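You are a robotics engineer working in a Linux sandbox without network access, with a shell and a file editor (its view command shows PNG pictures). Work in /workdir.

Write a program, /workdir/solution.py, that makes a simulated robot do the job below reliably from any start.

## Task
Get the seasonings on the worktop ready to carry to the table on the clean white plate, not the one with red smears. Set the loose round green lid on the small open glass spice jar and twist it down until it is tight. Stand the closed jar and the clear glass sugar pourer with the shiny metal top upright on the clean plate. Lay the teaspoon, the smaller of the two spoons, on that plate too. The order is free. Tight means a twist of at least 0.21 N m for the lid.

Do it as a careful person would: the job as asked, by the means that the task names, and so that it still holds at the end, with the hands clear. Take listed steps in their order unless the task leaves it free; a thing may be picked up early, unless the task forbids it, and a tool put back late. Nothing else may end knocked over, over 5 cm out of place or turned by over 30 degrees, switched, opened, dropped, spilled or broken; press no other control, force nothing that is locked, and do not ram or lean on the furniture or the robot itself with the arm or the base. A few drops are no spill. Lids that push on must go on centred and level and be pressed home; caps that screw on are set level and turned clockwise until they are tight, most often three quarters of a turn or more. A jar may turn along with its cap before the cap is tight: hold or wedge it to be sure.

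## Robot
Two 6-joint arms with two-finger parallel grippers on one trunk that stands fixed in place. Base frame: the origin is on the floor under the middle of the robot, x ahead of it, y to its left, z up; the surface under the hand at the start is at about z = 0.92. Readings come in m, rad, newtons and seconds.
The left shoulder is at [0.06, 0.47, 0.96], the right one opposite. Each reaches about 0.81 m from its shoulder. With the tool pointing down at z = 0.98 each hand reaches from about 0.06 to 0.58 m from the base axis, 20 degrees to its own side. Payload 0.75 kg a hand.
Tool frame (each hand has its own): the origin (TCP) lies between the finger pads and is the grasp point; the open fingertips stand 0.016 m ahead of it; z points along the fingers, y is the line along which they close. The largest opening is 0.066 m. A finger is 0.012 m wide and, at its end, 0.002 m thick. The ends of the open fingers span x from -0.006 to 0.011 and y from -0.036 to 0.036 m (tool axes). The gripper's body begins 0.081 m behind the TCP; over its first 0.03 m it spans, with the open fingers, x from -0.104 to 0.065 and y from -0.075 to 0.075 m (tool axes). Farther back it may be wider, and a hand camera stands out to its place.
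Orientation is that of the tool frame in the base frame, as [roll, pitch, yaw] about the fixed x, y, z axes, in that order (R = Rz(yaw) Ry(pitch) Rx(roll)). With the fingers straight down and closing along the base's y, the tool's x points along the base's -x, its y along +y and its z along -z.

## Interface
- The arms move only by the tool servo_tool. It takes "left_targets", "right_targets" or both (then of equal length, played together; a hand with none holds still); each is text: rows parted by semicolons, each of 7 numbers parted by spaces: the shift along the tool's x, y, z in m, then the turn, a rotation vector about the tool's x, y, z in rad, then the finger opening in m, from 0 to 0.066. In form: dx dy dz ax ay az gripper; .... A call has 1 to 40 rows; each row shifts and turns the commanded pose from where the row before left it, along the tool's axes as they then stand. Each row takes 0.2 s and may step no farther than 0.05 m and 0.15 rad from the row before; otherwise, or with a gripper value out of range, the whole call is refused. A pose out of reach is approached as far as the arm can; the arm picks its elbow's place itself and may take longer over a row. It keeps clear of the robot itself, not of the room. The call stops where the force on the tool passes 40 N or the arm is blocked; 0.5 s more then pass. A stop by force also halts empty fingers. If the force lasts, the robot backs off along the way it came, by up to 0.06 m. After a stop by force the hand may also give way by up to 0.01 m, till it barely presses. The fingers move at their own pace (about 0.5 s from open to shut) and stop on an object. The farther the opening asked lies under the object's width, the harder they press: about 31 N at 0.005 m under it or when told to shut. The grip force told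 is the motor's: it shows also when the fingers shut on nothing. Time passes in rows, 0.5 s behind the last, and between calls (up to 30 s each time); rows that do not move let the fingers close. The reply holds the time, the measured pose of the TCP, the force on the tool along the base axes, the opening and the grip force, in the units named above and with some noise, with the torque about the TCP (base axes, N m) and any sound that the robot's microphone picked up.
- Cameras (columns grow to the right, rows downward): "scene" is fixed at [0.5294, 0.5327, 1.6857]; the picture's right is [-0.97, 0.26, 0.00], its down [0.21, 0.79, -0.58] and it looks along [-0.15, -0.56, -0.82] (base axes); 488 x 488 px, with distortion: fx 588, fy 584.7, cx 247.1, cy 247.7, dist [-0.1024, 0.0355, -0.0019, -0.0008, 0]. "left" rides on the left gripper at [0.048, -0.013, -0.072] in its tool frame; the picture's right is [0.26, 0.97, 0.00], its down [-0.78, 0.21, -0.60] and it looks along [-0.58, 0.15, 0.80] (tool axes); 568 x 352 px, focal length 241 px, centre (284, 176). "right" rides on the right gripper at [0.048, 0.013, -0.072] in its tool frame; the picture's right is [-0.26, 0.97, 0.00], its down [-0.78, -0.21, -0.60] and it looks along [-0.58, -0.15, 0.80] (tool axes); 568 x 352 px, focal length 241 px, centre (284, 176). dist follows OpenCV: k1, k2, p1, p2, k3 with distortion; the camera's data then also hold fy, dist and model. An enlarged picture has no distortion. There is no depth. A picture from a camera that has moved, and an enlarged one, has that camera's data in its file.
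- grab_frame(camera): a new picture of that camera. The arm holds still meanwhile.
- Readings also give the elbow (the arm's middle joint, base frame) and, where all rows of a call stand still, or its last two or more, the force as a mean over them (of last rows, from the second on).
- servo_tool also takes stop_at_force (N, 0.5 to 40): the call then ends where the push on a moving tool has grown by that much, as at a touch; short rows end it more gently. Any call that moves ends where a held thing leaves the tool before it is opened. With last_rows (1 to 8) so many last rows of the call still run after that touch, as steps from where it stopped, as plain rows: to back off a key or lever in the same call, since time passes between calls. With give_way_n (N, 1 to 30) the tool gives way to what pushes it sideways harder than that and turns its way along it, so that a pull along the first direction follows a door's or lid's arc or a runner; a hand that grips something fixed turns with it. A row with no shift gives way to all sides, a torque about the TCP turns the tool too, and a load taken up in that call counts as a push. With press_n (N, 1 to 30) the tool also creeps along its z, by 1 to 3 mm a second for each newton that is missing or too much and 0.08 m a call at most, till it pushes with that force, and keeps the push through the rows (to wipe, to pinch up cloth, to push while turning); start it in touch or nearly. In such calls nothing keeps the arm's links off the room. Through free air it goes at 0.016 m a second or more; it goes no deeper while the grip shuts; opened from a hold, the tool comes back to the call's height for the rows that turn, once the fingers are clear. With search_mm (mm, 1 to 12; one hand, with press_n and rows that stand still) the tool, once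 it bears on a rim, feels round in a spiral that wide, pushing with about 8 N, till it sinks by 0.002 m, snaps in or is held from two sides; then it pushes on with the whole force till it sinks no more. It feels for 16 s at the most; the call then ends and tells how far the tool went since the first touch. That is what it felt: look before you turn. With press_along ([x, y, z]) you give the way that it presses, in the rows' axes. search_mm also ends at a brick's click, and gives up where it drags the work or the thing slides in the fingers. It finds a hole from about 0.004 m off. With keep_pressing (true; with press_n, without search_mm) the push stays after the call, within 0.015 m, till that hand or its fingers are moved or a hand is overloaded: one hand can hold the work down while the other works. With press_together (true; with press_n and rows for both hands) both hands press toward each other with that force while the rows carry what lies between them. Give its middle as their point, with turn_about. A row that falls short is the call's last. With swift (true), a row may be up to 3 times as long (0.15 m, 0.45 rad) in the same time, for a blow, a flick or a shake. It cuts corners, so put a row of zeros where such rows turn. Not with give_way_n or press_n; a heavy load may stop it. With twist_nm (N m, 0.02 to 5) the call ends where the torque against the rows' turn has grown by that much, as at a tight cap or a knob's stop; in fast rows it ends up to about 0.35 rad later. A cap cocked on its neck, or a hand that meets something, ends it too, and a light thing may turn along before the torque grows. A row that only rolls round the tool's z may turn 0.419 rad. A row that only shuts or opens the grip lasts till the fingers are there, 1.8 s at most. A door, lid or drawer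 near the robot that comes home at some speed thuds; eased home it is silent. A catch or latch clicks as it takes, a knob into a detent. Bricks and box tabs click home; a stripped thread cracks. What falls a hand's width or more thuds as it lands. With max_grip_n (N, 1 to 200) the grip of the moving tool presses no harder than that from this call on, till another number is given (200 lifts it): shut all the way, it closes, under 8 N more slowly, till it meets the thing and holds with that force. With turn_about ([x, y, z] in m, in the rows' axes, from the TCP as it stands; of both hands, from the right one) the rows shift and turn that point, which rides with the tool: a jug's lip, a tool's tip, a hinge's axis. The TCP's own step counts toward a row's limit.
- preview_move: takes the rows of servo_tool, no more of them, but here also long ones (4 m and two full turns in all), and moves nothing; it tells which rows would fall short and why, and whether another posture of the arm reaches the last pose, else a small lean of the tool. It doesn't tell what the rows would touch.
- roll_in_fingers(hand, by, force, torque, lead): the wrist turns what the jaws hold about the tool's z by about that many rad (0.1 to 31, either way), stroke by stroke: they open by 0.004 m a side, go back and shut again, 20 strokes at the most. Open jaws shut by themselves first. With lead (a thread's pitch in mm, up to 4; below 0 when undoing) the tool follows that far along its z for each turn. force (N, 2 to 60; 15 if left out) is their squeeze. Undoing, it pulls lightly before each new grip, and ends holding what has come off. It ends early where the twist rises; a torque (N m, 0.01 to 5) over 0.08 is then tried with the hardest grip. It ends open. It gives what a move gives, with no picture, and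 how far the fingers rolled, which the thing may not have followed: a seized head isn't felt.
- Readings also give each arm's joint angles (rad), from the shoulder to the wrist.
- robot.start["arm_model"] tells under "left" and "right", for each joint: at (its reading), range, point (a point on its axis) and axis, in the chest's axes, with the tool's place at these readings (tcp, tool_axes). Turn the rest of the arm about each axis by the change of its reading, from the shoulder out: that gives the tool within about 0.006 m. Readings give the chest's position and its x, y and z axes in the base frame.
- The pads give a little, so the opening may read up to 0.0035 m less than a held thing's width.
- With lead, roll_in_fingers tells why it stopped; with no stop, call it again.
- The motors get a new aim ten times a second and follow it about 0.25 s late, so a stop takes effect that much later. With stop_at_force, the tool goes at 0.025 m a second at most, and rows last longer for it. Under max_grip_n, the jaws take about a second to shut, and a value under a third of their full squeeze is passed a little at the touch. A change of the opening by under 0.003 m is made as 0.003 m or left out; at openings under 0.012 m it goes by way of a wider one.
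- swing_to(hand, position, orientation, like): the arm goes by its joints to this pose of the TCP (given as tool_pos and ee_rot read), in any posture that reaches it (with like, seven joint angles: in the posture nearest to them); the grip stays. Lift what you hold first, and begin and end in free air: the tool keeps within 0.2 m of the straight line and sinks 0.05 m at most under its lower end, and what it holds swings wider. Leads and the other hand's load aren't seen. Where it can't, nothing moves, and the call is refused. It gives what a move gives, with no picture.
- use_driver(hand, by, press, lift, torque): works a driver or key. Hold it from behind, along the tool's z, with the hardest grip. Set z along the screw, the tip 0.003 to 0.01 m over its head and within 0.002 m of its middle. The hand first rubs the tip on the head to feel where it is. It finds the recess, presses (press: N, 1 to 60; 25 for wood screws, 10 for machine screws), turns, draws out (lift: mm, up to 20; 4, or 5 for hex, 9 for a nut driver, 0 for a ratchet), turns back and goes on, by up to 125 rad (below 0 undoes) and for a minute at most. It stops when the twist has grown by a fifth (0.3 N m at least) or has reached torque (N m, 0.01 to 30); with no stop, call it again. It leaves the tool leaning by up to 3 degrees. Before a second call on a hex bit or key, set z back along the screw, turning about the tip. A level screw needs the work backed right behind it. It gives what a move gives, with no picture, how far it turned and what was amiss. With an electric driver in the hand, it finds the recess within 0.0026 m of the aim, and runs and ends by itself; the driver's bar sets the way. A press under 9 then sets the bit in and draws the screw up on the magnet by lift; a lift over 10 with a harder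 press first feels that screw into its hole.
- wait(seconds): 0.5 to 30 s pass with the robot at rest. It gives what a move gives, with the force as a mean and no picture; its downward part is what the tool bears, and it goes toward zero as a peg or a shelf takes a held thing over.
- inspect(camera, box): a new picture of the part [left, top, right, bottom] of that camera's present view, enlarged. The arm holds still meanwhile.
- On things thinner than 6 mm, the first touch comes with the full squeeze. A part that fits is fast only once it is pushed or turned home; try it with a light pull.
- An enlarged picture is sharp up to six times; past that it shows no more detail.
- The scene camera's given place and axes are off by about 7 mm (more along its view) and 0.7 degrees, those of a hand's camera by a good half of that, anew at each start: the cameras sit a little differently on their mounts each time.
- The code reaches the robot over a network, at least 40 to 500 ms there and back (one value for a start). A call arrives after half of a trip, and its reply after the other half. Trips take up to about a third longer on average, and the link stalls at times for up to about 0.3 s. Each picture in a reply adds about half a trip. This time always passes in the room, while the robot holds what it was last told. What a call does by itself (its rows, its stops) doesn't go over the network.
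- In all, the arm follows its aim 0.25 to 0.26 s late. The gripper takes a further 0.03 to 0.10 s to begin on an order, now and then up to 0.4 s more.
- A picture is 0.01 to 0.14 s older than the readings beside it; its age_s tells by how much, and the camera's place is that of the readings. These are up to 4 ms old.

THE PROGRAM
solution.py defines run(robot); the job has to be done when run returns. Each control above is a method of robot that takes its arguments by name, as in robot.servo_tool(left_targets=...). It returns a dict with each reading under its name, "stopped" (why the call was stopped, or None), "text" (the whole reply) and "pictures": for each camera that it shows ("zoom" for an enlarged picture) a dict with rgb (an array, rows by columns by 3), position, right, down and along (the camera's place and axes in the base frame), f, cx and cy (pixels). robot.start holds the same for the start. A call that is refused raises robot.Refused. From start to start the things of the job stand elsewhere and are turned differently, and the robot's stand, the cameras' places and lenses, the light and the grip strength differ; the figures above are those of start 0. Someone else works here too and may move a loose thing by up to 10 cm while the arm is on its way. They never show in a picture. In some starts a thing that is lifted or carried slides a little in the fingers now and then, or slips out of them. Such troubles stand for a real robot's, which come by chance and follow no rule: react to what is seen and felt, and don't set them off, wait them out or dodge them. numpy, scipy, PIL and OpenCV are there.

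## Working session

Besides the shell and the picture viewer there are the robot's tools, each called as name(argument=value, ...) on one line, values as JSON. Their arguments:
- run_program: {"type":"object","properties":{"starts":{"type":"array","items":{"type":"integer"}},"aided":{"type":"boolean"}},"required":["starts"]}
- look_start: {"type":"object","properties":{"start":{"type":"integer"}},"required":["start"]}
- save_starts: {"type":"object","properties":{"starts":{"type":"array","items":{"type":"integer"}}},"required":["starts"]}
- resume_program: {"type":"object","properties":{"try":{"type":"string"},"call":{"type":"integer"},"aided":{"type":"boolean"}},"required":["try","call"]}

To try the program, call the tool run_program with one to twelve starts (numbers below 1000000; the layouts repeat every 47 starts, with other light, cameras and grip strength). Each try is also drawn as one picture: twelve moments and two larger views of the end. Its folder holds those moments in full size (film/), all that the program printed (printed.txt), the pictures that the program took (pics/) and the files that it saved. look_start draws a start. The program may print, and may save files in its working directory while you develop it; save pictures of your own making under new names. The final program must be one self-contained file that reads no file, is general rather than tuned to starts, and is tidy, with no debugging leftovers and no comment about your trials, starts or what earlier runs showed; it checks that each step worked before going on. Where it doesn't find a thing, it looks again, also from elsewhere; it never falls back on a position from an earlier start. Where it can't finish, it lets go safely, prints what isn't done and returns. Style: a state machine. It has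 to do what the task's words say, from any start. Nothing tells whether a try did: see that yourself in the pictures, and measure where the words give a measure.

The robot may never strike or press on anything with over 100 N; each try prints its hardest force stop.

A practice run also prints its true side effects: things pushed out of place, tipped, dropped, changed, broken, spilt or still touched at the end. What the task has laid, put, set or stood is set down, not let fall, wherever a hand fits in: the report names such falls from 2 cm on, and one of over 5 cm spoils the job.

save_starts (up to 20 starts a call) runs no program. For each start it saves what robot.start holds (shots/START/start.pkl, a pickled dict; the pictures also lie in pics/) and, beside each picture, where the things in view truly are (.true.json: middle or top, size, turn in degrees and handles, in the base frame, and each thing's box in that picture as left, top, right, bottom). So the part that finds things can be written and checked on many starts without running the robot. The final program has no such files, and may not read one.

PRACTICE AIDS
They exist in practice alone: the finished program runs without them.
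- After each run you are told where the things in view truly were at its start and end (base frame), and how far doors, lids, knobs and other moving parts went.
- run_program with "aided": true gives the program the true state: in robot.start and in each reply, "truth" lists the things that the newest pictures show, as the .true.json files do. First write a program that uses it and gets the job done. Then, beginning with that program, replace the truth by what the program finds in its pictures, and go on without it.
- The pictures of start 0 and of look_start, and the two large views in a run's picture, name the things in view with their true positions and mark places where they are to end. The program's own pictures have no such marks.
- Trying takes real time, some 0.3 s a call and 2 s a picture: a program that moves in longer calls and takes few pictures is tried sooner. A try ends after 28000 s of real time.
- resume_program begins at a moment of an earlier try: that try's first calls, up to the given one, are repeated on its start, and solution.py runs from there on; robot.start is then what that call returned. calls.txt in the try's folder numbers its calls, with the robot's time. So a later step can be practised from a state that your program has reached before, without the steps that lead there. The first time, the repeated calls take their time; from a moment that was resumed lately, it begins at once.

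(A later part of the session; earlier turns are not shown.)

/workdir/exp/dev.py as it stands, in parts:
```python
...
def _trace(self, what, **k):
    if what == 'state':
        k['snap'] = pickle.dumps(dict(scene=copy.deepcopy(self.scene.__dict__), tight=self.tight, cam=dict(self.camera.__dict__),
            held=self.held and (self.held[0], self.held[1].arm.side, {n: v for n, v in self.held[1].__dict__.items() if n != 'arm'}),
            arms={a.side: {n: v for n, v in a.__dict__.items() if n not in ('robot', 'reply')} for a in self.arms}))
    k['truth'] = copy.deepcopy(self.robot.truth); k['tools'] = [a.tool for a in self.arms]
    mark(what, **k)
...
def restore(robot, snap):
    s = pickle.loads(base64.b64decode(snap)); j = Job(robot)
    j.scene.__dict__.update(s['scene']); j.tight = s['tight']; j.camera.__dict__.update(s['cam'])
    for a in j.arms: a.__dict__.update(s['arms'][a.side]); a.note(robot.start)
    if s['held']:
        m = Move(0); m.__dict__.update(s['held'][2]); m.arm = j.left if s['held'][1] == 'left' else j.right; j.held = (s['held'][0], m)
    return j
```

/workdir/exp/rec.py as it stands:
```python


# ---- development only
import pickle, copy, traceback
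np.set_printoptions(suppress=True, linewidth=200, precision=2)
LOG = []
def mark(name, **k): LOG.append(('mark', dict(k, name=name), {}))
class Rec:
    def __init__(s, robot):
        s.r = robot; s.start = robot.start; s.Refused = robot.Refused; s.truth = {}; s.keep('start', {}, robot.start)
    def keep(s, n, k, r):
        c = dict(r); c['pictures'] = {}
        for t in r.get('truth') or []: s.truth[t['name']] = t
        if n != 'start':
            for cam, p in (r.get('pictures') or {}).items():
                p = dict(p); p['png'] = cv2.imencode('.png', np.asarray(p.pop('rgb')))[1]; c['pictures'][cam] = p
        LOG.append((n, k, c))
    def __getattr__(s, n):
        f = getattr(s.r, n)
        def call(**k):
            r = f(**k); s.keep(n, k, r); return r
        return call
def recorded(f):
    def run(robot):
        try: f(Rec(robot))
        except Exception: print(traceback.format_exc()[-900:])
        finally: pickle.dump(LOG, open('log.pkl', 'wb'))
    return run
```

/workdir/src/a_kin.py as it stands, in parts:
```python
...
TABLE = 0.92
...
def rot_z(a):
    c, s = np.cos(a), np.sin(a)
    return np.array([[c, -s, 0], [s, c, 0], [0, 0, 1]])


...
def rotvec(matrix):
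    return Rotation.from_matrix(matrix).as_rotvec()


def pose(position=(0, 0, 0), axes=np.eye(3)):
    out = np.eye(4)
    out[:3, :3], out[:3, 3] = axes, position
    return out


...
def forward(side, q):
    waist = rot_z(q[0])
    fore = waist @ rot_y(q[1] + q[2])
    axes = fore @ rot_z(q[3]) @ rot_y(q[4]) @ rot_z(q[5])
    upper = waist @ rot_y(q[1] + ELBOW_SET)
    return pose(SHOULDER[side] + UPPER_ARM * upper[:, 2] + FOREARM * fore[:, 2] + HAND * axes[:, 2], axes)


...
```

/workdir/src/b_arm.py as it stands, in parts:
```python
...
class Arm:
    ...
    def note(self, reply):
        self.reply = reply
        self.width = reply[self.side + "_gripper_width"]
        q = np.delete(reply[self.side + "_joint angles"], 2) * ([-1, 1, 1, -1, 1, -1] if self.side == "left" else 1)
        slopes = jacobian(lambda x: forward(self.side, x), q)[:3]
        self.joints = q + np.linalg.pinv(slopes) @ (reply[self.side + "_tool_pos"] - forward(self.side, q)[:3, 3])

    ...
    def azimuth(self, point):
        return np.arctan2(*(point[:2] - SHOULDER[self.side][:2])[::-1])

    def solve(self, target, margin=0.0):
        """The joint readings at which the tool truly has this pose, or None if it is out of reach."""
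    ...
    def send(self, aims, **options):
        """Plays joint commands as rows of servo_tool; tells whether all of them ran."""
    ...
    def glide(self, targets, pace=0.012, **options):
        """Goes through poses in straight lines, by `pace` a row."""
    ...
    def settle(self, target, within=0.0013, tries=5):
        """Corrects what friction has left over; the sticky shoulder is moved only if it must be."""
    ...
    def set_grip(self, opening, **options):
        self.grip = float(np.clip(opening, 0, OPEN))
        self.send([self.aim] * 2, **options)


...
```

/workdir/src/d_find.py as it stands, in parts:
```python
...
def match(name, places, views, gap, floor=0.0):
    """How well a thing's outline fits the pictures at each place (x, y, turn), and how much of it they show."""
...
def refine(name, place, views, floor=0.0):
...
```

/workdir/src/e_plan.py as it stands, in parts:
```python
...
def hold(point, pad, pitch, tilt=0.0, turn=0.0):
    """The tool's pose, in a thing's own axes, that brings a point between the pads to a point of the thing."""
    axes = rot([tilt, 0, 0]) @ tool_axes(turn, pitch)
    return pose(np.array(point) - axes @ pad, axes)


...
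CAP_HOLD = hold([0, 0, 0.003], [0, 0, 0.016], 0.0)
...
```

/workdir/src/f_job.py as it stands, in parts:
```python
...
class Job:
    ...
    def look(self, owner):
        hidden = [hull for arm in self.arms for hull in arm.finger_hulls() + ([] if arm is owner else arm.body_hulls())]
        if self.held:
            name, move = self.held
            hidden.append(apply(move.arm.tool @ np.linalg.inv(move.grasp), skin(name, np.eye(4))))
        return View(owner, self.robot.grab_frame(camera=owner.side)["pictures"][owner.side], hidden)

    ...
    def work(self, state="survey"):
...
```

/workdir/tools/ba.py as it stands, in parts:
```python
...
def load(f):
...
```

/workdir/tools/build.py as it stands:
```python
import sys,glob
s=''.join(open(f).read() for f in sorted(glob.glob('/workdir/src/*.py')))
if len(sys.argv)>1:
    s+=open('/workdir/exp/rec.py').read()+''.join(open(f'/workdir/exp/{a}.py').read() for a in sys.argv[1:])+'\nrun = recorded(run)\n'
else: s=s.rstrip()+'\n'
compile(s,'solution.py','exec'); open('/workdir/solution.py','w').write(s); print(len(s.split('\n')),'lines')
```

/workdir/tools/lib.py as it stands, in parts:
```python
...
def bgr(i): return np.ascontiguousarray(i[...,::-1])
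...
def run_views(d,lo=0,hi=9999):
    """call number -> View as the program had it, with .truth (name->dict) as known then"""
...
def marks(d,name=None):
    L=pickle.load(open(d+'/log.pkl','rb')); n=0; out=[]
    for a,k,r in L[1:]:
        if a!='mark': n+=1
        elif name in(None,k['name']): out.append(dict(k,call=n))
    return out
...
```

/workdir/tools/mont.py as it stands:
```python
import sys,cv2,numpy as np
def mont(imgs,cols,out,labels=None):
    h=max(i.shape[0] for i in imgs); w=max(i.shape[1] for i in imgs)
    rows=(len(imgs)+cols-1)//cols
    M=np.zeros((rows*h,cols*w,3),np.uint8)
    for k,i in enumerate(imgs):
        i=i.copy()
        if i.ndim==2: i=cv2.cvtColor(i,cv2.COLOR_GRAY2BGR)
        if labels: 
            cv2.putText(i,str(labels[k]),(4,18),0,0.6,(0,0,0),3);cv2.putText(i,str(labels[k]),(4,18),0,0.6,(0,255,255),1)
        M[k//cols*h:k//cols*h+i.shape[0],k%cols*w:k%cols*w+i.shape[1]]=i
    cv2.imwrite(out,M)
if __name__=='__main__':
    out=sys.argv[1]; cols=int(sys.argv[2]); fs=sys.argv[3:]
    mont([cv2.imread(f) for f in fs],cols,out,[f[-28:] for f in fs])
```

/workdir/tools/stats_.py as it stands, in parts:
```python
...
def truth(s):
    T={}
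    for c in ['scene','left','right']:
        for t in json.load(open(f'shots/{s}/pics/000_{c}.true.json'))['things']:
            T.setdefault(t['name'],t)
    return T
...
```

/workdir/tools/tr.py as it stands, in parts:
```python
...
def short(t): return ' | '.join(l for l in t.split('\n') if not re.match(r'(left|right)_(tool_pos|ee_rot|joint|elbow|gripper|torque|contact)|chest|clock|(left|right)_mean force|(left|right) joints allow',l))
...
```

View /workdir/view/a.png

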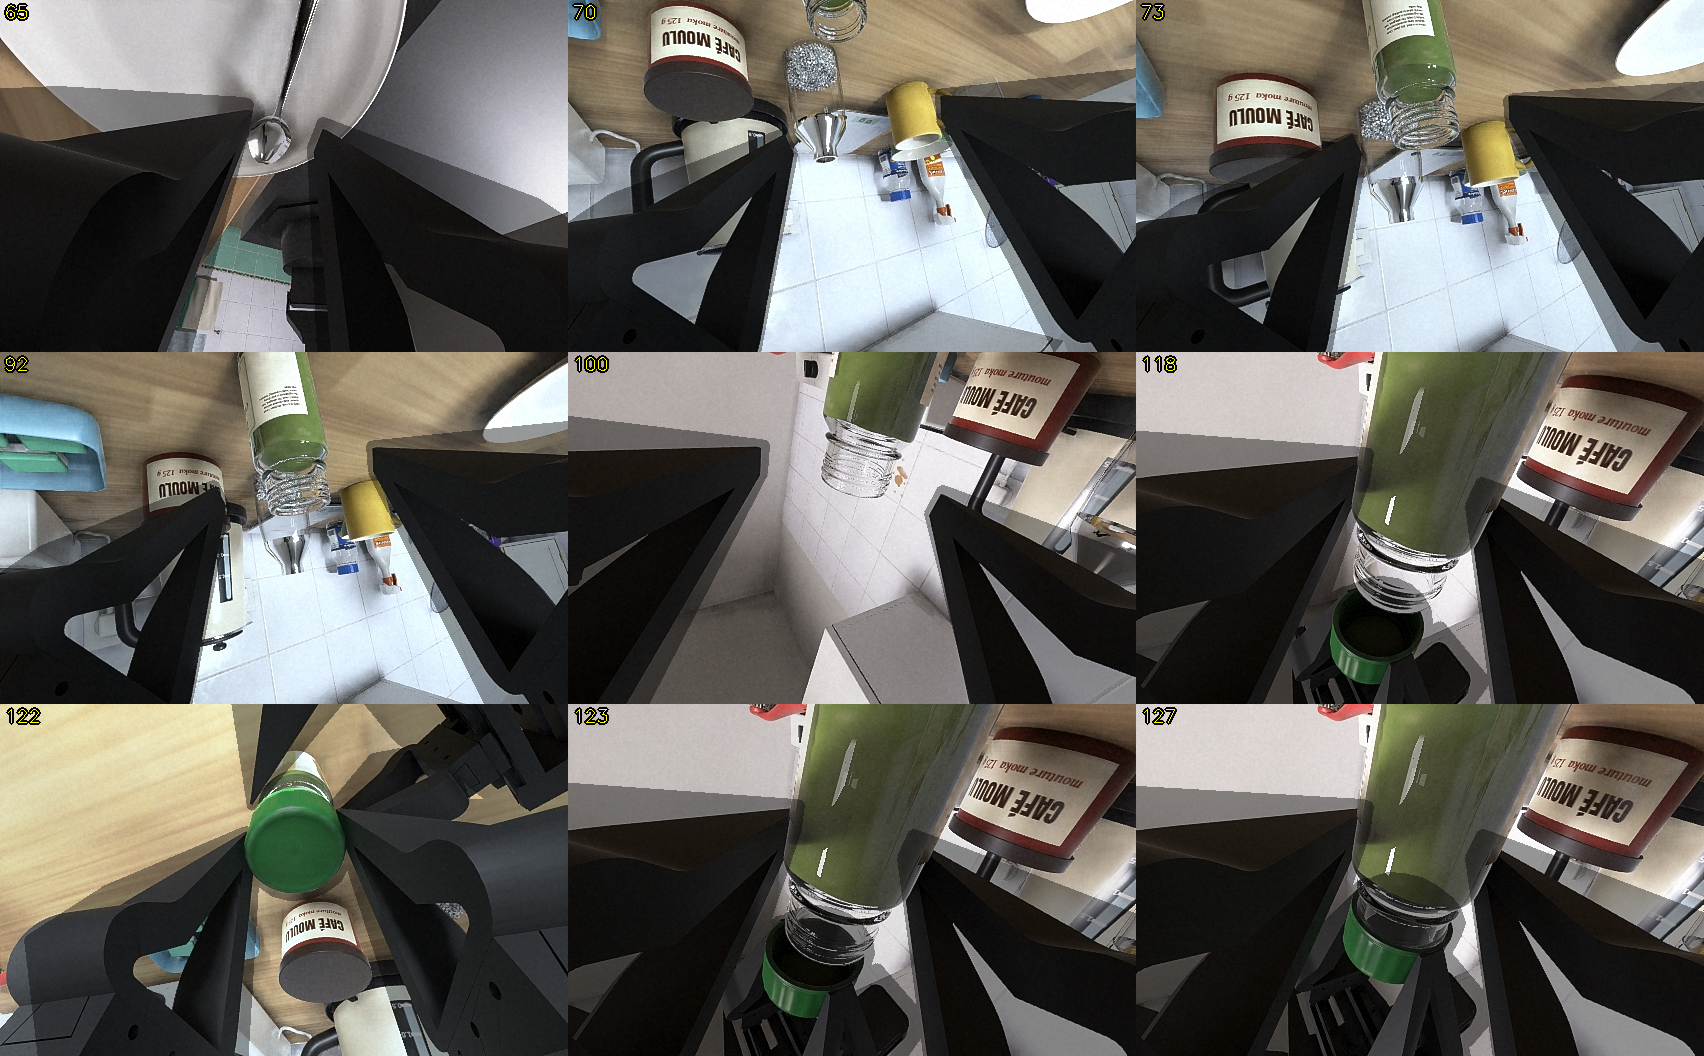

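```bash
cd /workdir && cat > tools/resume.py <<'E'
"""python3 tools/resume.py RUN STATE_CALL exp... : dev build that restores the job's state of that call (as SNAP / job)"""
import sys,subprocess,base64
exec(open('/workdir/tools/lib.py').read())
d,call=sys.argv[1],int(sys.argv[2])
M=[m for m in marks(d,'state') if m['call']<=call][-1]
print('state',M['state'],'at call',M['call'])
open('/workdir/exp/snap.py','w').write('SNAP = %r\nSTATE = %r\ndef run(robot):\n    restore(robot, SNAP).work(STATE)\n'%(base64.b64encode(M['snap']).decode(),M['state']))
subprocess.run(['python3','/workdir/tools/build.py','dev','snap']+sys.argv[3:])
E
sed -i "s/scene=copy.deepcopy(self.scene.__dict__)/scene=copy.deepcopy(self.scene.__dict__)/" exp/dev.py
cat > exp/e7.py <<'E'
def rows_to(arm, targets, start):
    rows, frame = [], start
    for t in targets:
        t = forward(arm.side, arm.solve(t, -0.3)); row = np.linalg.inv(frame) @ t
        rows.append(" ".join(f"{v:.6f}" for v in (*row[:3, 3], *rotvec(row[:3, :3]), 0.04))); frame = t
    return "; ".join(rows)
def run(robot):
    j = restore(robot, SNAP); L, R = j.left, j.right; jar = j.scene.places['jar']
    first = True
    for pitch, g, pad, up in [(1.45, .065, .004, 0), (1.45, .065, .004, .008), (1.55, .072, .004, 0), (1.35, .058, .004, 0), (1.45, .062, .012, 0), (1.45, .062, .012, .008), (1.25, .05, .012, .008)]:
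        TL = j.scene.frame('jar', np.r_[jar[:2], L.azimuth(jar)]) @ hold([0, 0, g], [0.0045, 0, pad], pitch)
        out = []
        for a in np.arange(-2.4, 2.9, 0.3):
            TR = pose([jar[0], jar[1], TABLE + 0.086 + up], rot_z(R.azimuth(jar) - a)) @ CAP_HOLD
            T0 = pose([jar[0] - .03, jar[1] - .08, TABLE + 0.106 + up], rot_z(R.azimuth(jar) - a)) @ CAP_HOLD
            T00 = pose([jar[0] - .03, jar[1] - .08, TABLE + 0.106 + up], rot_z(R.azimuth(jar) - 0.8)) @ CAP_HOLD
            r = robot.preview_move(left_targets=rows_to(L, [L.tool, TL, TL], forward('left', L.aim)), right_targets=rows_to(R, [T00, T0, TR], forward('right', R.aim)))
            out.append(r['text'])
        mark('probe', key=(pitch, g, pad, up), out=out)
E
python3 tools/resume.py runs/008_start21 124 e7; grep -n "^12[0-9] " runs/008_start21/calls.txt
```

```text
1299 lines
state seat_lid at call 124
120:120 258.2 s servo_tool
121:121 259.4 s servo_tool
122:122 259.7 s grab_frame
123:123 260.1 s grab_frame
124:124 260.5 s grab_frame
125:125 271.2 s servo_tool
126:126 271.4 s grab_frame
127:127 271.9 s grab_frame
128:128 303.4 s roll_in_fingers
129:129 303.6 s grab_frame
```

resume_program(try="runs/008_start21", call=121, aided=true)

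```text
start 21: the program ran to its end; ended at 293 s after 126 calls; force stops 0; side effects: spice jar is still touched; spice jar/cap is still touched; picture: runs/009_start21/film.png
truly, at the start (base frame, m): teaspoon middle [0.314, -0.07, 0.927], turned -24.0 degrees; side plate middle [0.322, 0.167, 0.93], turned -2.0 degrees; spice jar middle [0.451, -0.088, 0.97], turned 45.0 degrees; sugar pourer middle [0.593, -0.029, 0.987], turned -57.0 degrees; lid middle [0.43, -0.25, 0.929], turned -90.0 degrees; coffee tin lid middle [0.605, -0.145, 0.988], turned -90.0 degrees; dishwasher tablet middle [0.547, -0.242, 0.931], turned -86.0 degrees; dishwasher tablet middle [0.546, -0.283, 0.931], turned -96.0 degrees; ground coffee tin middle [0.605, -0.145, 0.955], turned -90.0 degrees; mug middle [0.598, 0.175, 0.967], turned 155.0 degrees; tumbler middle [0.555, 0.295, 0.966], turned -90.0 degrees; tablet dish middle [0.565, -0.28, 0.934], turned -90.0 degrees; dishwasher tablet middle [0.585, -0.26, 0.931], turned -82.0 degrees; dishwasher tablet middle [0.582, -0.312, 0.931], turned -102.0 degrees
truly, at the end (base frame, m): teaspoon middle [0.273, 0.159, 0.938], turned 101.0 degrees; side plate middle [0.322, 0.167, 0.93], turned -2.0 degrees; spice jar middle [0.437, -0.124, 0.97], turned 44.0 degrees; sugar pourer middle [0.593, -0.029, 0.987], turned -57.0 degrees; lid middle [0.433, -0.125, 1.044], turned 121.0 degrees; coffee tin lid middle [0.605, -0.145, 0.988], turned -90.0 degrees; dishwasher tablet middle [0.547, -0.242, 0.931], turned -86.0 degrees; ground coffee tin middle [0.605, -0.145, 0.955], turned -90.0 degrees; dishwasher tablet middle [0.546, -0.283, 0.931], turned -96.0 degrees; dishwasher tablet middle [0.585, -0.26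, 0.931], turned -82.0 degrees; tablet dish middle [0.565, -0.28, 0.934], turned -90.0 degrees; dishwasher tablet middle [0.582, -0.312, 0.931], turned -102.0 degrees; kettle switch middle [0.693, -0.143, 0.958], turned to 0.0 degrees (shut 0.0, open 14.0); top drawer middle [0.514, 0.043, 0.724], slid to 0.0 (shut 0.0, open 0.585); kitchen scale tare button middle [0.699, 0.08, 0.939], slid to -0.0 (shut 0.0, open 0.002); mug middle [0.598, 0.175, 0.967], turned 155.0 degrees
truly, parts that move: kitchen scale tare button slides from 0 (shut) to 2 (open) mm: -0 at the start, -0 to -0 on the way, -0 at the end; kettle lid turns from 0 (shut) to 82 (open) degrees: -0 at the start, -0 to -0 on the way, -0 at the end; kettle switch turns from 0 (shut) to 14 (open) degrees: 0 at the start, 0 to 0 on the way, 0 at the end; top drawer slides from 0 (shut) to 585 (open) mm: 0 at the start, 0 to 0 on the way, 0 at the end; left hot plate heat dial turns from 210 (shut) to 0 (open) degrees: 210 at the start, 210 to 210 on the way, 210 at the end; store cupboard drawer slides from 0 (shut) to 585 (open) mm: 0 at the start, 0 to 0 on the way, 0 at the end
```

```bash
cd /workdir && python3 - <<'E'
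exec(open('/workdir/tools/lib.py').read())
import collections
M=marks('/workdir/runs/009_start21','probe'); kinds={}
import re
for m in M:
    row=''
    for t in m['out']:
        k=re.sub(r'[-0-9.]+','#',t); row+=str(kinds.setdefault(k,(len(kinds),t))[0])+' '
    print(m['key'],row)
for k,(i,t) in kinds.items(): print(i,t[:500].replace('\n',' | '))
print(np.arange(-2.4,2.9,.3))
E
```

```text
(1.45, 0.065, 0.004, 0) 0 1 1 1 1 1 1 1 1 1 1 1 1 1 1 1 1 1 
(1.45, 0.065, 0.004, 0.008) 0 1 1 1 1 1 1 1 1 1 1 1 1 1 1 1 1 1 
(1.55, 0.072, 0.004, 0) 0 1 1 1 1 1 1 1 1 1 1 1 1 1 1 1 1 1 
(1.35, 0.058, 0.004, 0) 0 1 1 1 1 1 1 1 1 1 1 1 1 1 1 1 1 1 
(1.45, 0.062, 0.012, 0) 0 1 1 1 1 1 1 1 1 1 1 1 1 1 1 1 1 1 
(1.45, 0.062, 0.012, 0.008) 0 1 1 1 1 1 1 1 1 1 1 1 1 1 1 1 1 1 
(1.25, 0.05, 0.012, 0.008) 0 1 1 1 1 1 1 1 1 1 1 1 1 1 1 1 1 1 
0 right hand would fall short: row 2, 3 (row 2: joint 6 at its end (1 is at the shoulder); short by 0.001 m and 0.838 rad; another posture of the arm reaches the last pose)
1 every row is in reach
[-2.4 -2.1 -1.8 -1.5 -1.2 -0.9 -0.6 -0.3 -0.   0.3  0.6  0.9  1.2  1.5  1.8  2.1  2.4  2.7]
```

```bash
cd /workdir && python3 - <<'E'
import pickle
L=[x for x in pickle.load(open('/workdir/runs/008_start21/log.pkl','rb')) if x[0]!='mark']
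for i in (121,125,128):
    r=L[i][2]; print(i,' | '.join(l for l in r['text'].split('\n') if 'chest' not in l and 'elbow' not in l))
    print([ (t['name'],t['centre'],t['yaw'],t['tilt']) for t in r.get('truth') or [] if t['name'] in('lid','spice jar')])
print([t for t in L[129][2]['truth'] if t['name']=='lid'])
E
python3 - <<'E'
exec(open('/workdir/tools/lib.py').read())
V=run_views('/workdir/runs/008_start21',124)
import glob
f=sorted(glob.glob('/workdir/runs/008_start21/film/*'))[-1]; print(f, cv2.imread(f).shape)
a=cv2.resize(cv2.imread(f)[60:290,130:360],None,fx=3,fy=3,interpolation=cv2.INTER_CUBIC)
a=(255*(a/255.)**0.55).astype(np.uint8)
b=np.vstack([(255*(bgr(V[k].rgb)/255.)**0.55).astype(np.uint8) for k in (129,130)])
mont([a,b],2,'/workdir/view/a.png')
E
```

```text
121 clock: 259.4 | left_tool_pos: [0.4494, -0.1132, 0.9857] | left_ee_rot: [-3.079, 1.42, 2.229] | left_contact_force: [-1.0, 2.1, 3.0] | left_torque: [0.11, 0.12, -0.02] | left_gripper_width: 0.0414 | left_gripper_force: 33.1 | left_joint angles: [0.984, 0.691, 0.0, 1.356, 0.023, -0.328, -0.012] | right_tool_pos: [0.4343, -0.1216, 1.0435] | right_ee_rot: [3.129, 0.017, 2.99] | right_contact_force: [-1.2, 0.5, -7.5] | right_torque: [0.0, -0.17, 0.01] | right_gripper_width: 0.0374 | right_gripper_force: 32.8 | right_joint angles: [0.752, 0.579, 0.0, 0.771, -0.007, 1.77, 0.901] | right joints allow a turn about the tool's z of: [2.094, -3.84]
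[('spice jar', [0.437, -0.124, 0.97], 44.0, 1), ('lid', [0.433, -0.125, 1.036], 121.0, 0)]
125 clock: 271.2 | left_tool_pos: [0.4496, -0.1132, 0.9856] | left_ee_rot: [-3.109, 1.423, 2.197] | left_contact_force: [1.2, -2.4, 0.1] | left_mean force: [-0.23, 0.72, 2.49] | left_torque: [0.18, 0.17, -0.04] | left_gripper_width: 0.0411 | left_gripper_force: 32.6 | left_joint angles: [0.984, 0.693, 0.0, 1.356, 0.023, -0.328, -0.016] | right_tool_pos: [0.4372, -0.1223, 1.0263] | right_ee_rot: [3.068, 0.065, 2.993] | right_contact_force: [3.6, 3.9, 3.7] | right_mean force: [8.15, 8.72, 16.03] | right_torque: [-0.29, 0.17, -0.02] | right_gripper_width: 0.0374 | right_gripper_force: 32.5 | right_joint angles: [0.745, 0.496, 0.0, 0.976, -0.003, 1.573, 0.892] | right joints allow a turn about the tool's z of: [2.094, -3.84] | the right tool went since the first touch: [0.0022, -0.0014, -0.0105] | stopped in row 5 (right hand): it sank and bears again, or is held from two sides; the commanded pose is now the measured one
[('spice jar', [0.437, -0.124, 0.97], 43.0, 1), ('lid', [0.436, -0.125, 1.019], 122.0, 6)]
128 clock: 303.4 | left_tool_pos: [0.451, -0.1119, 0.9855] | left_ee_rot: [-3.11, 1.422, 2.201] | left_contact_force: [1.6, -0.6, 0.2] | left_torque: [-0.04, -0.02, 0.02] | left_gripper_width: 0.0411 | left_gripper_force: 33.5 | left_joint angles: [0.981, 0.691, 0.0, 1.358, 0.023, -0.328, -0.016] | right_tool_pos: [0.4356, -0.123, 1.0248] | right_ee_rot: [-3.136, -0.092, 0.822] | right_contact_force: [8.0, 10.3, 8.6] | right_torque: [-0.47, 0.19, -0.05] | right_gripper_width: 0.0378 | right_gripper_force: 12.4 | right_joint angles: [0.74, 0.492, 0.0, 0.986, 0.014, 1.571, 3.06] | fingers rolled: 1.798 | strokes: 5 | stopped: the arm has no room for the strokes
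[('spice jar', [0.439, -0.123, 0.97], 44.0, 1), ('lid', [0.438, -0.123, 1.018], 23.0, 1)]
[{'name': 'lid', 'centre': [0.438, -0.123, 1.018], 'size': [0.039, 0.039, 0.018], 'yaw': 23.0, 'tilt': 1, 'foot_top_z': [1.008, 1.027]}]
/workdir/runs/008_start21/film/11_305s.png (400, 640, 3)
```

View /workdir/view/a.png

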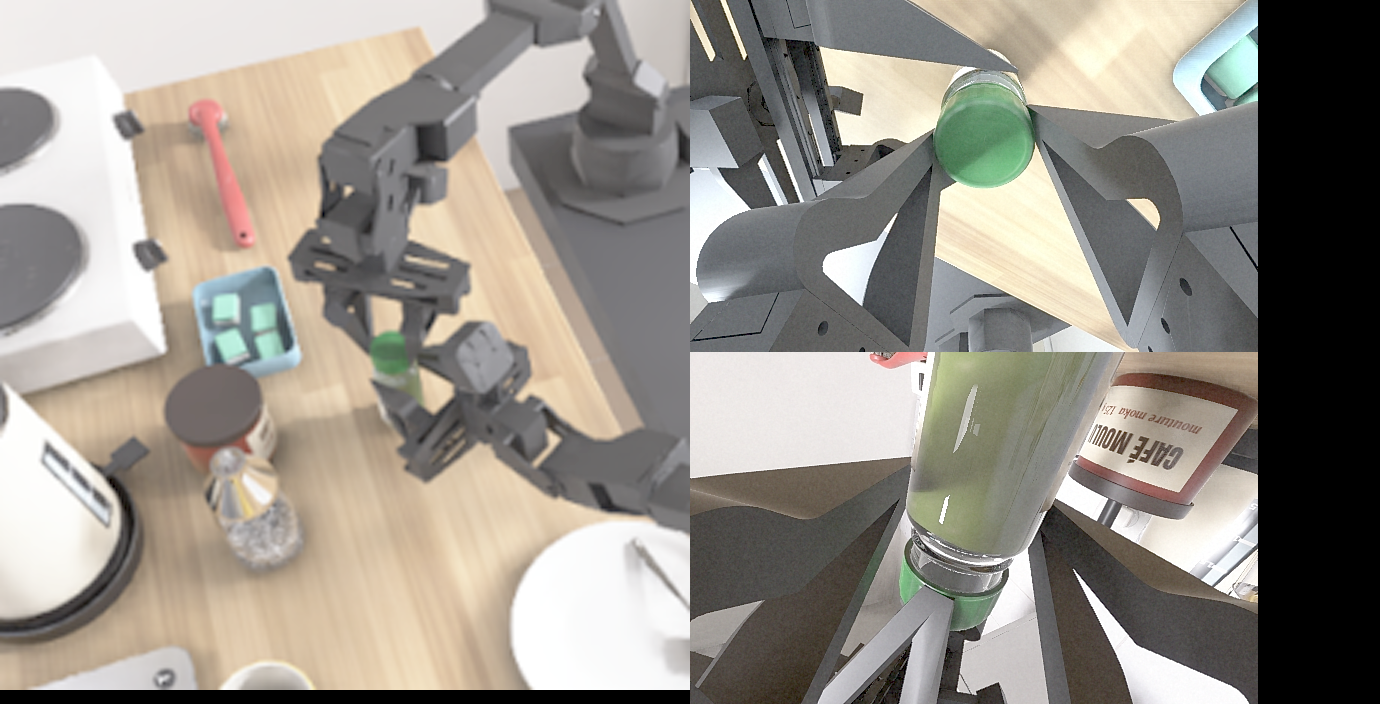

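```bash
cd /workdir && cat > exp/e8.py <<'E'
def run(robot):
    j = restore(robot, SNAP); L, R = j.left, j.right
    def rec(tag):
        L.note(R.reply); t = robot.truth; r = R.reply
        mark('p', tag=tag, lid=t['lid']['centre'], yaw=t['lid']['yaw'], tilt=t['lid']['tilt'], jar=t['spice jar']['centre'], jy=t['spice jar']['yaw'], jt=t['spice jar']['tilt'],
             q=R.joints[5], lead=R.aim[5] - R.joints[5], tq=r['right_torque'], f=r['right_contact_force'], ltq=r['left_torque'], tool=R.tool, w=R.width, text=r['text'])
    j.look(R); t = robot.truth
    d = np.r_[np.array(t['spice jar']['centre'][:2]) - t['lid']['centre'][:2], 0]
    jar = j.scene.places['jar'] + d
    def at(h, a): return pose([jar[0], jar[1], TABLE + h], rot_z(R.azimuth(jar) - a)) @ CAP_HOLD
    R.glide([at(0.107, 0.1)], 0.008); R.settle(at(0.107, 0.1), 0.0009); rec('over')
    R.glide([at(0.086, 0.1)], 0.003); rec('down')
    tight = False
    for stroke in range(5):
        while R.aim[5] < 2.7:
            big = abs(R.reply['right_torque'][2]) > 0.13
            R.send([R.aim + [0, 0, 0, 0, 0, 0.04 if big else 0.2]]); rec('turn')
            if abs(R.reply['right_torque'][2]) > 0.6: tight = True; break
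        if tight: break
        R.set_grip(0.052); R.send([R.aim - [0, 0, 0, 0, 0, 2.6]]); rec('back'); R.set_grip(0); rec('grip')
    j.look(L); R.set_grip(0.06); rec('open')
E
python3 tools/resume.py runs/008_start21 124 e8
```

```text
1301 lines
state seat_lid at call 124
```

resume_program(try="runs/008_start21", call=121, aided=true)

```text
start 21: the program ran to its end; ended at 386 s after 88 calls; force stops 0; side effects: spice jar is still touched; picture: runs/010_start21/film.png
truly, at the start (base frame, m): teaspoon middle [0.314, -0.07, 0.927], turned -24.0 degrees; side plate middle [0.322, 0.167, 0.93], turned -2.0 degrees; spice jar middle [0.451, -0.088, 0.97], turned 45.0 degrees; sugar pourer middle [0.593, -0.029, 0.987], turned -57.0 degrees; lid middle [0.43, -0.25, 0.929], turned -90.0 degrees; coffee tin lid middle [0.605, -0.145, 0.988], turned -90.0 degrees; dishwasher tablet middle [0.547, -0.242, 0.931], turned -86.0 degrees; dishwasher tablet middle [0.546, -0.283, 0.931], turned -96.0 degrees; ground coffee tin middle [0.605, -0.145, 0.955], turned -90.0 degrees; mug middle [0.598, 0.175, 0.967], turned 155.0 degrees; tumbler middle [0.555, 0.295, 0.966], turned -90.0 degrees; tablet dish middle [0.565, -0.28, 0.934], turned -90.0 degrees; dishwasher tablet middle [0.585, -0.26, 0.931], turned -82.0 degrees; dishwasher tablet middle [0.582, -0.312, 0.931], turned -102.0 degrees
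truly, at the end (base frame, m): teaspoon middle [0.273, 0.159, 0.938], turned 101.0 degrees; side plate middle [0.322, 0.167, 0.93], turned -2.0 degrees; spice jar middle [0.438, -0.123, 0.97], turned 44.0 degrees; sugar pourer middle [0.593, -0.029, 0.987], turned -57.0 degrees; lid middle [0.439, -0.124, 1.018], turned 154.0 degrees; coffee tin lid middle [0.605, -0.145, 0.988], turned -90.0 degrees; dishwasher tablet middle [0.547, -0.242, 0.931], turned -86.0 degrees; ground coffee tin middle [0.605, -0.145, 0.955], turned -90.0 degrees; dishwasher tablet middle [0.546, -0.283, 0.931], turned -96.0 degrees; dishwasher tablet middle [0.585, -0.26, 0.931], turned -82.0 degrees; tablet dish middle [0.565, -0.28, 0.934], turned -90.0 degrees; dishwasher tablet middle [0.582, -0.312, 0.931], turned -102.0 degrees; kettle switch middle [0.693, -0.143, 0.958], turned to 0.0 degrees (shut 0.0, open 14.0); kitchen scale tare button middle [0.699, 0.08, 0.939], slid to -0.0 (shut 0.0, open 0.002); mug middle [0.598, 0.175, 0.967], turned 155.0 degrees; left hot plate heat dial middle [0.643, -0.39, 0.963], turned to 210.0 degrees (shut 210.0, open 0.0)
truly, parts that move: kettle switch turns from 0 (shut) to 14 (open) degrees: 0 at the start, 0 to 0 on the way, 0 at the end; kitchen scale tare button slides from 0 (shut) to 2 (open) mm: -0 at the start, -0 to -0 on the way, -0 at the end; left hot plate heat dial turns from 210 (shut) to 0 (open) degrees: 210 at the start, 210 to 210 on the way, 210 at the end
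```

```bash
cd /workdir && cat > /tmp/p.py <<'E'
exec(open('/workdir/tools/lib.py').read())
from tr import short
for m in marks(sys.argv[1],'p'):
    T=m['tool']; print(m['tag'][:4],'q%.2f l%.0f'%(m['q'],m['lead']*1e3),'tq',m['tq'][2],m['ltq'][2],'f',m['f'][2],'lid',(np.array(m['lid'])*1e3).round().astype(int),int(m['yaw']),m['tilt'],'jar',(np.array(m['jar'][:2])*1e3).round().astype(int),int(m['jy']),m['jt'],'z%.1f t%.1f w%.1f'%((T[2,3]-.92)*1e3,np.degrees(np.arccos(-T[2,2])),m['w']*1e3),short(m['text'])[:150])
E
python3 /tmp/p.py runs/010_start21
```

```text
over q0.20 l-5 tq -0.07 0.02 f 10.2 lid [ 439 -124 1038] 161 0 jar [ 437 -124] 44 1 z125.5 t0.0 w37.4 
down q0.20 l-5 tq -0.04 0.02 f 16.9 lid [ 439 -125 1029] 161 2 jar [ 437 -124] 43 2 z117.3 t1.6 w37.4 
turn q0.38 l15 tq 0.13 -0.07 f 16.3 lid [ 440 -126 1029] 150 2 jar [ 437 -124] 43 1 z117.2 t1.7 w37.4 
turn q0.59 l9 tq 0.09 -0.06 f 9.4 lid [ 440 -127 1029] 139 2 jar [ 437 -124] 43 1 z117.3 t1.7 w37.4 
turn q0.79 l8 tq 0.06 -0.05 f 7.0 lid [ 440 -126 1029] 127 2 jar [ 437 -124] 44 1 z117.3 t1.7 w37.4 
turn q0.99 l11 tq 0.04 -0.05 f 8.8 lid [ 440 -126 1029] 116 2 jar [ 437 -124] 44 1 z117.3 t1.7 w37.4 
turn q1.19 l10 tq 0.09 -0.04 f 9.0 lid [ 440 -126 1029] 104 2 jar [ 437 -124] 44 1 z117.3 t1.8 w37.4 
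turn q1.39 l11 tq 0.07 -0.07 f 9.3 lid [ 440 -126 1029] 93 2 jar [ 437 -124] 44 1 z117.3 t1.8 w37.4 
turn q1.59 l11 tq 0.07 0.0 f 8.1 lid [ 440 -126 1029] 81 2 jar [ 437 -124] 44 1 z117.3 t1.8 w37.4 
turn q1.79 l12 tq 0.06 -0.03 f 7.0 lid [ 441 -125 1029] 70 2 jar [ 437 -124] 44 1 z117.2 t1.7 w37.4 
turn q1.99 l9 tq 0.02 -0.07 f 7.6 lid [ 441 -125 1029] 58 2 jar [ 437 -124] 44 1 z117.2 t1.8 w37.4 
turn q2.19 l9 tq 0.02 0.0 f -1.0 lid [ 441 -125 1030] 47 2 jar [ 437 -124] 44 1 z117.3 t1.8 w37.4 
turn q2.39 l10 tq 0.0 -0.01 f -0.9 lid [ 440 -124 1030] 36 2 jar [ 437 -124] 44 1 z117.3 t1.8 w37.4 
turn q2.59 l7 tq 0.06 -0.01 f -6.0 lid [ 441 -124 1030] 24 2 jar [ 437 -124] 44 1 z117.3 t1.8 w37.4 
turn q2.79 l6 tq -0.01 -0.02 f -2.1 lid [ 441 -124 1030] 13 2 jar [ 437 -124] 44 1 z117.4 t1.7 w37.4 
back q0.21 l-7 tq -0.03 0.0 f 4.8 lid [ 443 -124 1023] 14 30 jar [ 437 -124] 44 1 z118.0 t1.7 w52.6 
grip q0.20 l-2 tq 0.01 -0.01 f 1.0 lid [ 442 -124 1023] 14 30 jar [ 437 -124] 44 1 z118.0 t1.6 w40.3 
turn q0.39 l8 tq 0.1 -0.01 f -4.6 lid [ 443 -125 1023] 3 30 jar [ 437 -124] 44 1 z117.9 t1.5 w40.3 
turn q0.59 l11 tq 0.06 -0.03 f -0.6 lid [ 443 -126 1023] -8 31 jar [ 438 -124] 44 1 z118.3 t1.5 w40.3 
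turn q0.79 l10 tq 0.05 -0.07 f 1.3 lid [ 444 -128 1023] -19 31 jar [ 438 -124] 44 1 z118.5 t1.4 w40.3 
turn q0.98 l15 tq 0.11 -0.08 f 11.3 lid [ 445 -130 1023] -31 32 jar [ 438 -123] 44 0 z118.4 t1.5 w40.3 
turn q1.18 l17 tq 0.12 -0.04 f 4.7 lid [ 446 -132 1023] -43 34 jar [ 439 -123] 44 0 z118.7 t1.6 w40.0 
turn q1.38 l17 tq 0.13 -0.04 f 5.5 lid [ 447 -135 1023] -56 36 jar [ 439 -122] 44 0 z118.6 t1.5 w40.0 
turn q1.59 l11 tq 0.1 -0.05 f 2.2 lid [ 443 -130 1023] -68 37 jar [ 440 -122] 44 0 z118.6 t1.4 w40.0 
turn q1.79 l8 tq 0.04 -0.02 f 7.0 lid [ 442 -130 1023] -79 38 jar [ 440 -122] 44 0 z118.6 t1.4 w40.0 
turn q1.99 l8 tq 0.05 -0.06 f 1.8 lid [ 441 -129 1023] -91 38 jar [ 441 -121] 44 0 z118.4 t1.4 w40.0 
turn q2.19 l12 tq 0.04 0.02 f 5.3 lid [ 440 -129 1023] -102 38 jar [ 442 -121] 44 0 z118.0 t1.4 w40.0 
turn q2.39 l6 tq 0.09 -0.04 f 2.1 lid [ 439 -128 1023] -114 38 jar [ 442 -121] 44 0 z118.1 t1.4 w40.0 
turn q2.59 l11 tq 0.09 0.01 f 1.7 lid [ 437 -127 1022] -125 38 jar [ 442 -121] 44 0 z118.0 t1.4 w40.0 
turn q2.79 l10 tq 0.01 0.05 f -0.2 lid [ 436 -126 1023] -137 38 jar [ 442 -121] 44 0 z118.0 t1.4 w39.8 
back q0.21 l-7 tq -0.03 0.02 f 0.5 lid [ 435 -127 1022] -136 38 jar [ 441 -121] 44 1 z118.3 t1.5 w51.9 
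grip q0.20 l-5 tq -0.04 -0.01 f 8.3 lid [ 436 -127 1022] -137 38 jar [ 441 -121] 44 1 z118.1 t1.5 w38.5 
turn q0.39 l10 tq 0.09 -0.05 f 7.1 lid [ 435 -126 1022] -148 38 jar [ 442 -121] 44 0 z118.0 t1.6 w38.5 
turn q0.59 l9 tq 0.06 -0.01 f 11.7 lid [ 434 -124 1022] -159 38 jar [ 442 -121] 44 0 z118.1 t1.6 w38.5 
turn q0.79 l7 tq 0.02 -0.04 f 6.6 lid [ 434 -123 1022] -171 38 jar [ 442 -121] 44 0 z118.0 t1.6 w38.5 
turn q0.99 l9 tq 0.09 -0.04 f 8.5 lid [ 433 -122 1022] 177 38 jar [ 442 -121] 44 0 z118.3 t1.8 w38.5 
turn q1.19 l7 tq 0.02 0.06 f 0.2 lid [ 434 -120 1022] 166 38 jar [ 442 -121] 44 0 z118.1 t1.8 w38.5 
turn q1.39 l6 tq 0.08 0.04 f -4.1 lid [ 433 -119 1022] 154 37 jar [ 441 -121] 44 1 z118.3 t1.7 w38.5 
turn q1.59 l9 tq 0.08 -0.01 f 4.8 lid [ 434 -118 1023] 143 37 jar [ 441 -122] 44 1 z119.1 t1.8 w38.5 
turn q1.79 l12 tq 0.06 -0.03 f 11.6 lid [ 435 -117 1022] 131 36 jar [ 441 -122] 44 1 z118.4 t2.1 w38.5 
turn q1.98 l16 tq 0.15 -0.01 f 6.2 lid [ 435 -116 1022] 120 36 jar [ 441 -122] 44 1 z118.3 t2.1 w38.5 
turn q2.03 l13 tq 0.11 -0.06 f -0.2 lid [ 434 -117 1023] 118 36 jar [ 439 -123] 44 1 z119.0 t1.9 w38.5 
turn q2.23 l7 tq 0.11 0.02 f 6.1 lid [ 436 -116 1022] 106 35 jar [ 440 -123] 44 1 z118.4 t2.2 w38.5 
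turn q2.42 l15 tq 0.09 0.02 f 5.3 lid [ 437 -116 1022] 95 35 jar [ 439 -123] 43 1 z118.3 t2.1 w38.5 
turn q2.62 l19 tq 0.19 -0.15 f 0.6 lid [ 438 -117 1022] 84 35 jar [ 439 -123] 43 1 z118.4 t2.2 w38.5 
turn q2.67 l9 tq 0.09 -0.08 f 4.2 lid [ 438 -117 1022] 81 34 jar [ 438 -123] 43 1 z118.6 t2.1 w38.5 
turn q2.86 l15 tq 0.12 -0.04 f 9.1 lid [ 439 -117 1022] 70 34 jar [ 438 -123] 43 1 z117.9 t2.2 w38.5 
back q0.29 l-9 tq -0.03 -0.03 f -0.6 lid [ 433 -123 1023] 89 26 jar [ 438 -123] 43 1 z118.0 t1.6 w52.6 
grip q0.28 l-2 tq -0.05 0.02 f -0.3 lid [ 435 -125 1021] 93 21 jar [ 438 -124] 43 1 z118.8 t1.7 w38.5 
turn q0.46 l15 tq 0.12 -0.09 f 16.6 lid [ 435 -124 1021] 83 21 jar [ 438 -124] 43 1 z118.8 t1.8 w38.5 
turn q0.67 l14 tq 0.15 -0.08 f 0.4 lid [ 434 -124 1022] 71 21 jar [ 438 -124] 43 1 z119.0 t1.8 w38.5 
turn q0.71 l9 tq 0.06 -0.06 f -0.1 lid [ 434 -124 1022] 69 21 jar [ 438 -124] 43 1 z119.1 t1.8 w38.5 
turn q0.91 l8 tq 0.08 -0.05 f -0.6 lid [ 435 -123 1022] 57 20 jar [ 438 -124] 43 1 z119.0 t1.9 w38.5 
turn q1.10 l16 tq 0.13 -0.04 f 0.3 lid [ 435 -123 1022] 46 20 jar [ 438 -124] 43 1 z119.1 t1.8 w38.5 
turn q1.31 l5 tq 0.08 -0.03 f -0.4 lid [ 435 -122 1022] 34 19 jar [ 438 -124] 43 1 z119.1 t1.9 w38.5 
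turn q1.51 l11 tq 0.14 -0.04 f 0.4 lid [ 436 -122 1022] 23 19 jar [ 438 -124] 43 1 z119.1 t1.8 w38.5 
turn q1.55 l11 tq 0.13 -0.04 f 0.0 lid [ 436 -122 1022] 20 19 jar [ 438 -124] 43 1 z119.1 t1.9 w38.5 
turn q1.75 l10 tq 0.08 -0.03 f 1.0 lid [ 436 -122 1022] 9 19 jar [ 438 -124] 43 1 z119.2 t1.9 w38.5 
turn q1.95 l9 tq 0.03 -0.01 f -0.4 lid [ 437 -122 1022] -3 18 jar [ 438 -124] 43 1 z119.2 t1.7 w38.5 
turn q2.15 l9 tq 0.06 -0.09 f 3.9 lid [ 438 -121 1021] -14 16 jar [ 438 -123] 44 0 z118.7 t1.9 w38.5 
turn q2.35 l6 tq 0.07 -0.1 f -0.5 lid [ 439 -122 1022] -26 16 jar [ 438 -124] 43 0 z119.0 t1.8 w38.5 
turn q2.55 l7 tq 0.04 -0.03 f 3.5 lid [ 439 -122 1022] -37 16 jar [ 438 -124] 43 0 z119.3 t1.7 w38.5 
turn q2.76 l3 tq 0.05 0.01 f -0.2 lid [ 440 -122 1021] -49 15 jar [ 438 -123] 44 0 z118.3 t1.8 w38.5 
back q0.17 l-7 tq -0.06 0.04 f -4.9 lid [ 439 -122 1022] -48 13 jar [ 438 -123] 44 0 z118.2 t1.8 w52.6 
grip q0.16 l-5 tq -0.03 0.06 f -3.7 lid [ 439 -125 1019] -53 7 jar [ 438 -124] 44 1 z118.6 t1.7 w38.3 
turn q0.35 l5 tq 0.07 0.0 f 5.2 lid [ 439 -125 1019] -64 7 jar [ 438 -124] 44 1 z118.6 t1.7 w38.3 
turn q0.55 l9 tq 0.0 -0.02 f 3.7 lid [ 439 -125 1019] -75 7 jar [ 438 -123] 44 1 z118.6 t1.7 w38.3 
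turn q0.75 l12 tq 0.03 -0.03 f 0.1 lid [ 439 -125 1019] -86 8 jar [ 438 -123] 44 1 z118.5 t1.7 w38.3 
turn q0.95 l8 tq 0.08 -0.07 f 6.6 lid [ 439 -125 1019] -98 8 jar [ 438 -123] 44 1 z118.6 t1.7 w38.3 
turn q1.15 l7 tq 0.03 -0.05 f 7.1 lid [ 439 -125 1019] -110 8 jar [ 438 -123] 44 1 z118.6 t1.6 w38.3 
turn q1.35 l8 tq 0.06 -0.06 f 6.0 lid [ 439 -125 1019] -121 8 jar [ 438 -123] 44 1 z118.7 t1.6 w38.3 
turn q1.55 l7 tq 0.05 -0.02 f 6.3 lid [ 439 -125 1019] -133 8 jar [ 438 -123] 44 1 z118.7 t1.6 w38.3 
turn q1.75 l7 tq 0.06 -0.03 f 7.0 lid [ 438 -125 1019] -144 9 jar [ 438 -123] 44 1 z118.8 t1.6 w38.3 
turn q1.96 l4 tq 0.04 -0.07 f 14.9 lid [ 438 -124 1019] -156 9 jar [ 438 -123] 44 1 z118.8 t1.6 w38.3 
turn q2.15 l4 tq 0.02 0.02 f 0.7 lid [ 438 -124 1019] -167 9 jar [ 438 -123] 44 1 z118.8 t1.6 w38.3 
turn q2.35 l6 tq 0.02 0.0 f 1.4 lid [ 438 -124 1019] -178 8 jar [ 438 -123] 44 1 z118.8 t1.6 w38.3 
turn q2.55 l6 tq 0.06 0.01 f 0.9 lid [ 438 -124 1019] 170 8 jar [ 438 -123] 44 1 z118.7 t1.6 w38.3 
turn q2.76 l3 tq 0.0 0.01 f 11.2 lid [ 438 -124 1019] 159 8 jar [ 439 -123] 44 1 z118.5 t1.8 w38.3 
back q0.17 l-10 tq 0.03 0.02 f 1.1 lid [ 439 -124 1018] 153 1 jar [ 438 -123] 44 1 z118.8 t1.7 w52.1 
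grip q0.16 l-3 tq -0.03 0.06 f -7.8 lid [ 438 -124 1018] 154 1 jar [ 438 -123] 44 1 z118.7 t1.4 w38.1 
open q0.16 l-3 tq 0.01 0.03 f -7.1 lid [ 439 -124 1018] 154 1 jar [ 438 -123] 44 1 z117.4 t1.5 w60.1 
```

```bash
cd /workdir
python3 - <<'E'
s=open('/workdir/exp/e8.py').read()
a=s.index("    j.look(R); t = robot.truth")
s=s[:a]+'''    R.aim = R.joints; R.set_grip(0.056); j.held = None
    jar = j.scene.places['jar']
    def at(h, a): return pose([jar[0], jar[1], TABLE + h], rot_z(R.azimuth(jar) - a)) @ CAP_HOLD
    R.glide([at(0.09, 0.1)], 0.006); v = j.look(R); rec('open')
    jar = refine('lid', jar, [v], 0.089); print(jar, match('lid', jar[None], [v], 0.004, 0.089), robot.truth['lid']['centre'])
    R.glide([at(0.089, 0.1)], 0.006); R.settle(at(0.089, 0.1), 0.0009); R.set_grip(0); rec('grip')
    R.glide([at(0.086, 0.1)], 0.003); rec('down')
    tight = False
    for stroke in range(5):
        while R.aim[5] < 2.7:
            lead = R.aim[5] - R.joints[5]
            R.send([R.aim + [0, 0, 0, 0, 0, 0.03 if lead > 0.02 else 0.28]]); rec('turn')
            if R.aim[5] - R.joints[5] > 0.07: tight = True; break
        if tight: break
        R.set_grip(0.052); R.send([R.aim - [0, 0, 0, 0, 0, R.aim[5] - 0.1]]); rec('back'); R.set_grip(0); rec('grip')
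    j.look(L); R.set_grip(0.06); rec('open')
'''
open('/workdir/exp/e8.py','w').write(s)
E
python3 tools/resume.py runs/008_start21 124 e8
cat > /tmp/p.py <<'E'
exec(open('/workdir/tools/lib.py').read())
from tr import short
for m in marks(sys.argv[1],'p'):
    T=m['tool']; print(m['tag'][0],'q%.2f l%.0f'%(m['q'],m['lead']*1e3),m['tq'][2],*(np.array(m['lid'])*1e3).round().astype(int),int(m['yaw']),m['tilt'],'J',int(m['jy']),m['jt'],'z%.1f'%((T[2,3]-.92)*1e3),short(m['text'])[:150])
E
```

```text
1302 lines
state seat_lid at call 124
```

resume_program(try="runs/008_start21", call=125, aided=true)

```text
start 21: the program ran to its end; ended at 352 s after 62 calls; force stops 0; side effects: spice jar is still touched; picture: runs/011_start21/film.png
truly, at the start (base frame, m): teaspoon middle [0.314, -0.07, 0.927], turned -24.0 degrees; side plate middle [0.322, 0.167, 0.93], turned -2.0 degrees; spice jar middle [0.451, -0.088, 0.97], turned 45.0 degrees; sugar pourer middle [0.593, -0.029, 0.987], turned -57.0 degrees; lid middle [0.43, -0.25, 0.929], turned -90.0 degrees; coffee tin lid middle [0.605, -0.145, 0.988], turned -90.0 degrees; dishwasher tablet middle [0.547, -0.242, 0.931], turned -86.0 degrees; dishwasher tablet middle [0.546, -0.283, 0.931], turned -96.0 degrees; ground coffee tin middle [0.605, -0.145, 0.955], turned -90.0 degrees; mug middle [0.598, 0.175, 0.967], turned 155.0 degrees; tumbler middle [0.555, 0.295, 0.966], turned -90.0 degrees; tablet dish middle [0.565, -0.28, 0.934], turned -90.0 degrees; dishwasher tablet middle [0.585, -0.26, 0.931], turned -82.0 degrees; dishwasher tablet middle [0.582, -0.312, 0.931], turned -102.0 degrees
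truly, at the end (base frame, m): teaspoon middle [0.273, 0.159, 0.938], turned 101.0 degrees; side plate middle [0.322, 0.167, 0.93], turned -2.0 degrees; spice jar middle [0.43, -0.116, 0.97], turned 10.0 degrees; sugar pourer middle [0.593, -0.029, 0.987], turned -57.0 degrees; lid middle [0.43, -0.116, 1.015], turned 179.0 degrees; coffee tin lid middle [0.605, -0.145, 0.988], turned -90.0 degrees; dishwasher tablet middle [0.547, -0.242, 0.931], turned -86.0 degrees; ground coffee tin middle [0.605, -0.145, 0.955], turned -90.0 degrees; dishwasher tablet middle [0.546, -0.283, 0.931], turned -96.0 degrees; dishwasher tablet middle [0.585, -0.26, 0.931], turned -82.0 degrees; tablet dish middle [0.565, -0.28, 0.934], turned -90.0 degrees; dishwasher tablet middle [0.582, -0.312, 0.931], turned -102.0 degrees; kettle switch middle [0.693, -0.143, 0.958], turned to 0.0 degrees (shut 0.0, open 14.0); kitchen scale tare button middle [0.699, 0.08, 0.939], slid to -0.0 (shut 0.0, open 0.002); left hot plate heat dial middle [0.643, -0.39, 0.963], turned to 210.0 degrees (shut 210.0, open 0.0); mug middle [0.598, 0.175, 0.967], turned 155.0 degrees
truly, parts that move: kettle switch turns from 0 (shut) to 14 (open) degrees: 0 at the start, 0 to 0 on the way, 0 at the end; kitchen scale tare button slides from 0 (shut) to 2 (open) mm: -0 at the start, -0 to -0 on the way, -0 at the end; left hot plate heat dial turns from 210 (shut) to 0 (open) degrees: 210 at the start, 210 to 210 on the way, 210 at the end
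[ 0.44 -0.12  0.75] (array([0.79]), array([0.85])) [0.437, -0.124, 1.018]
```

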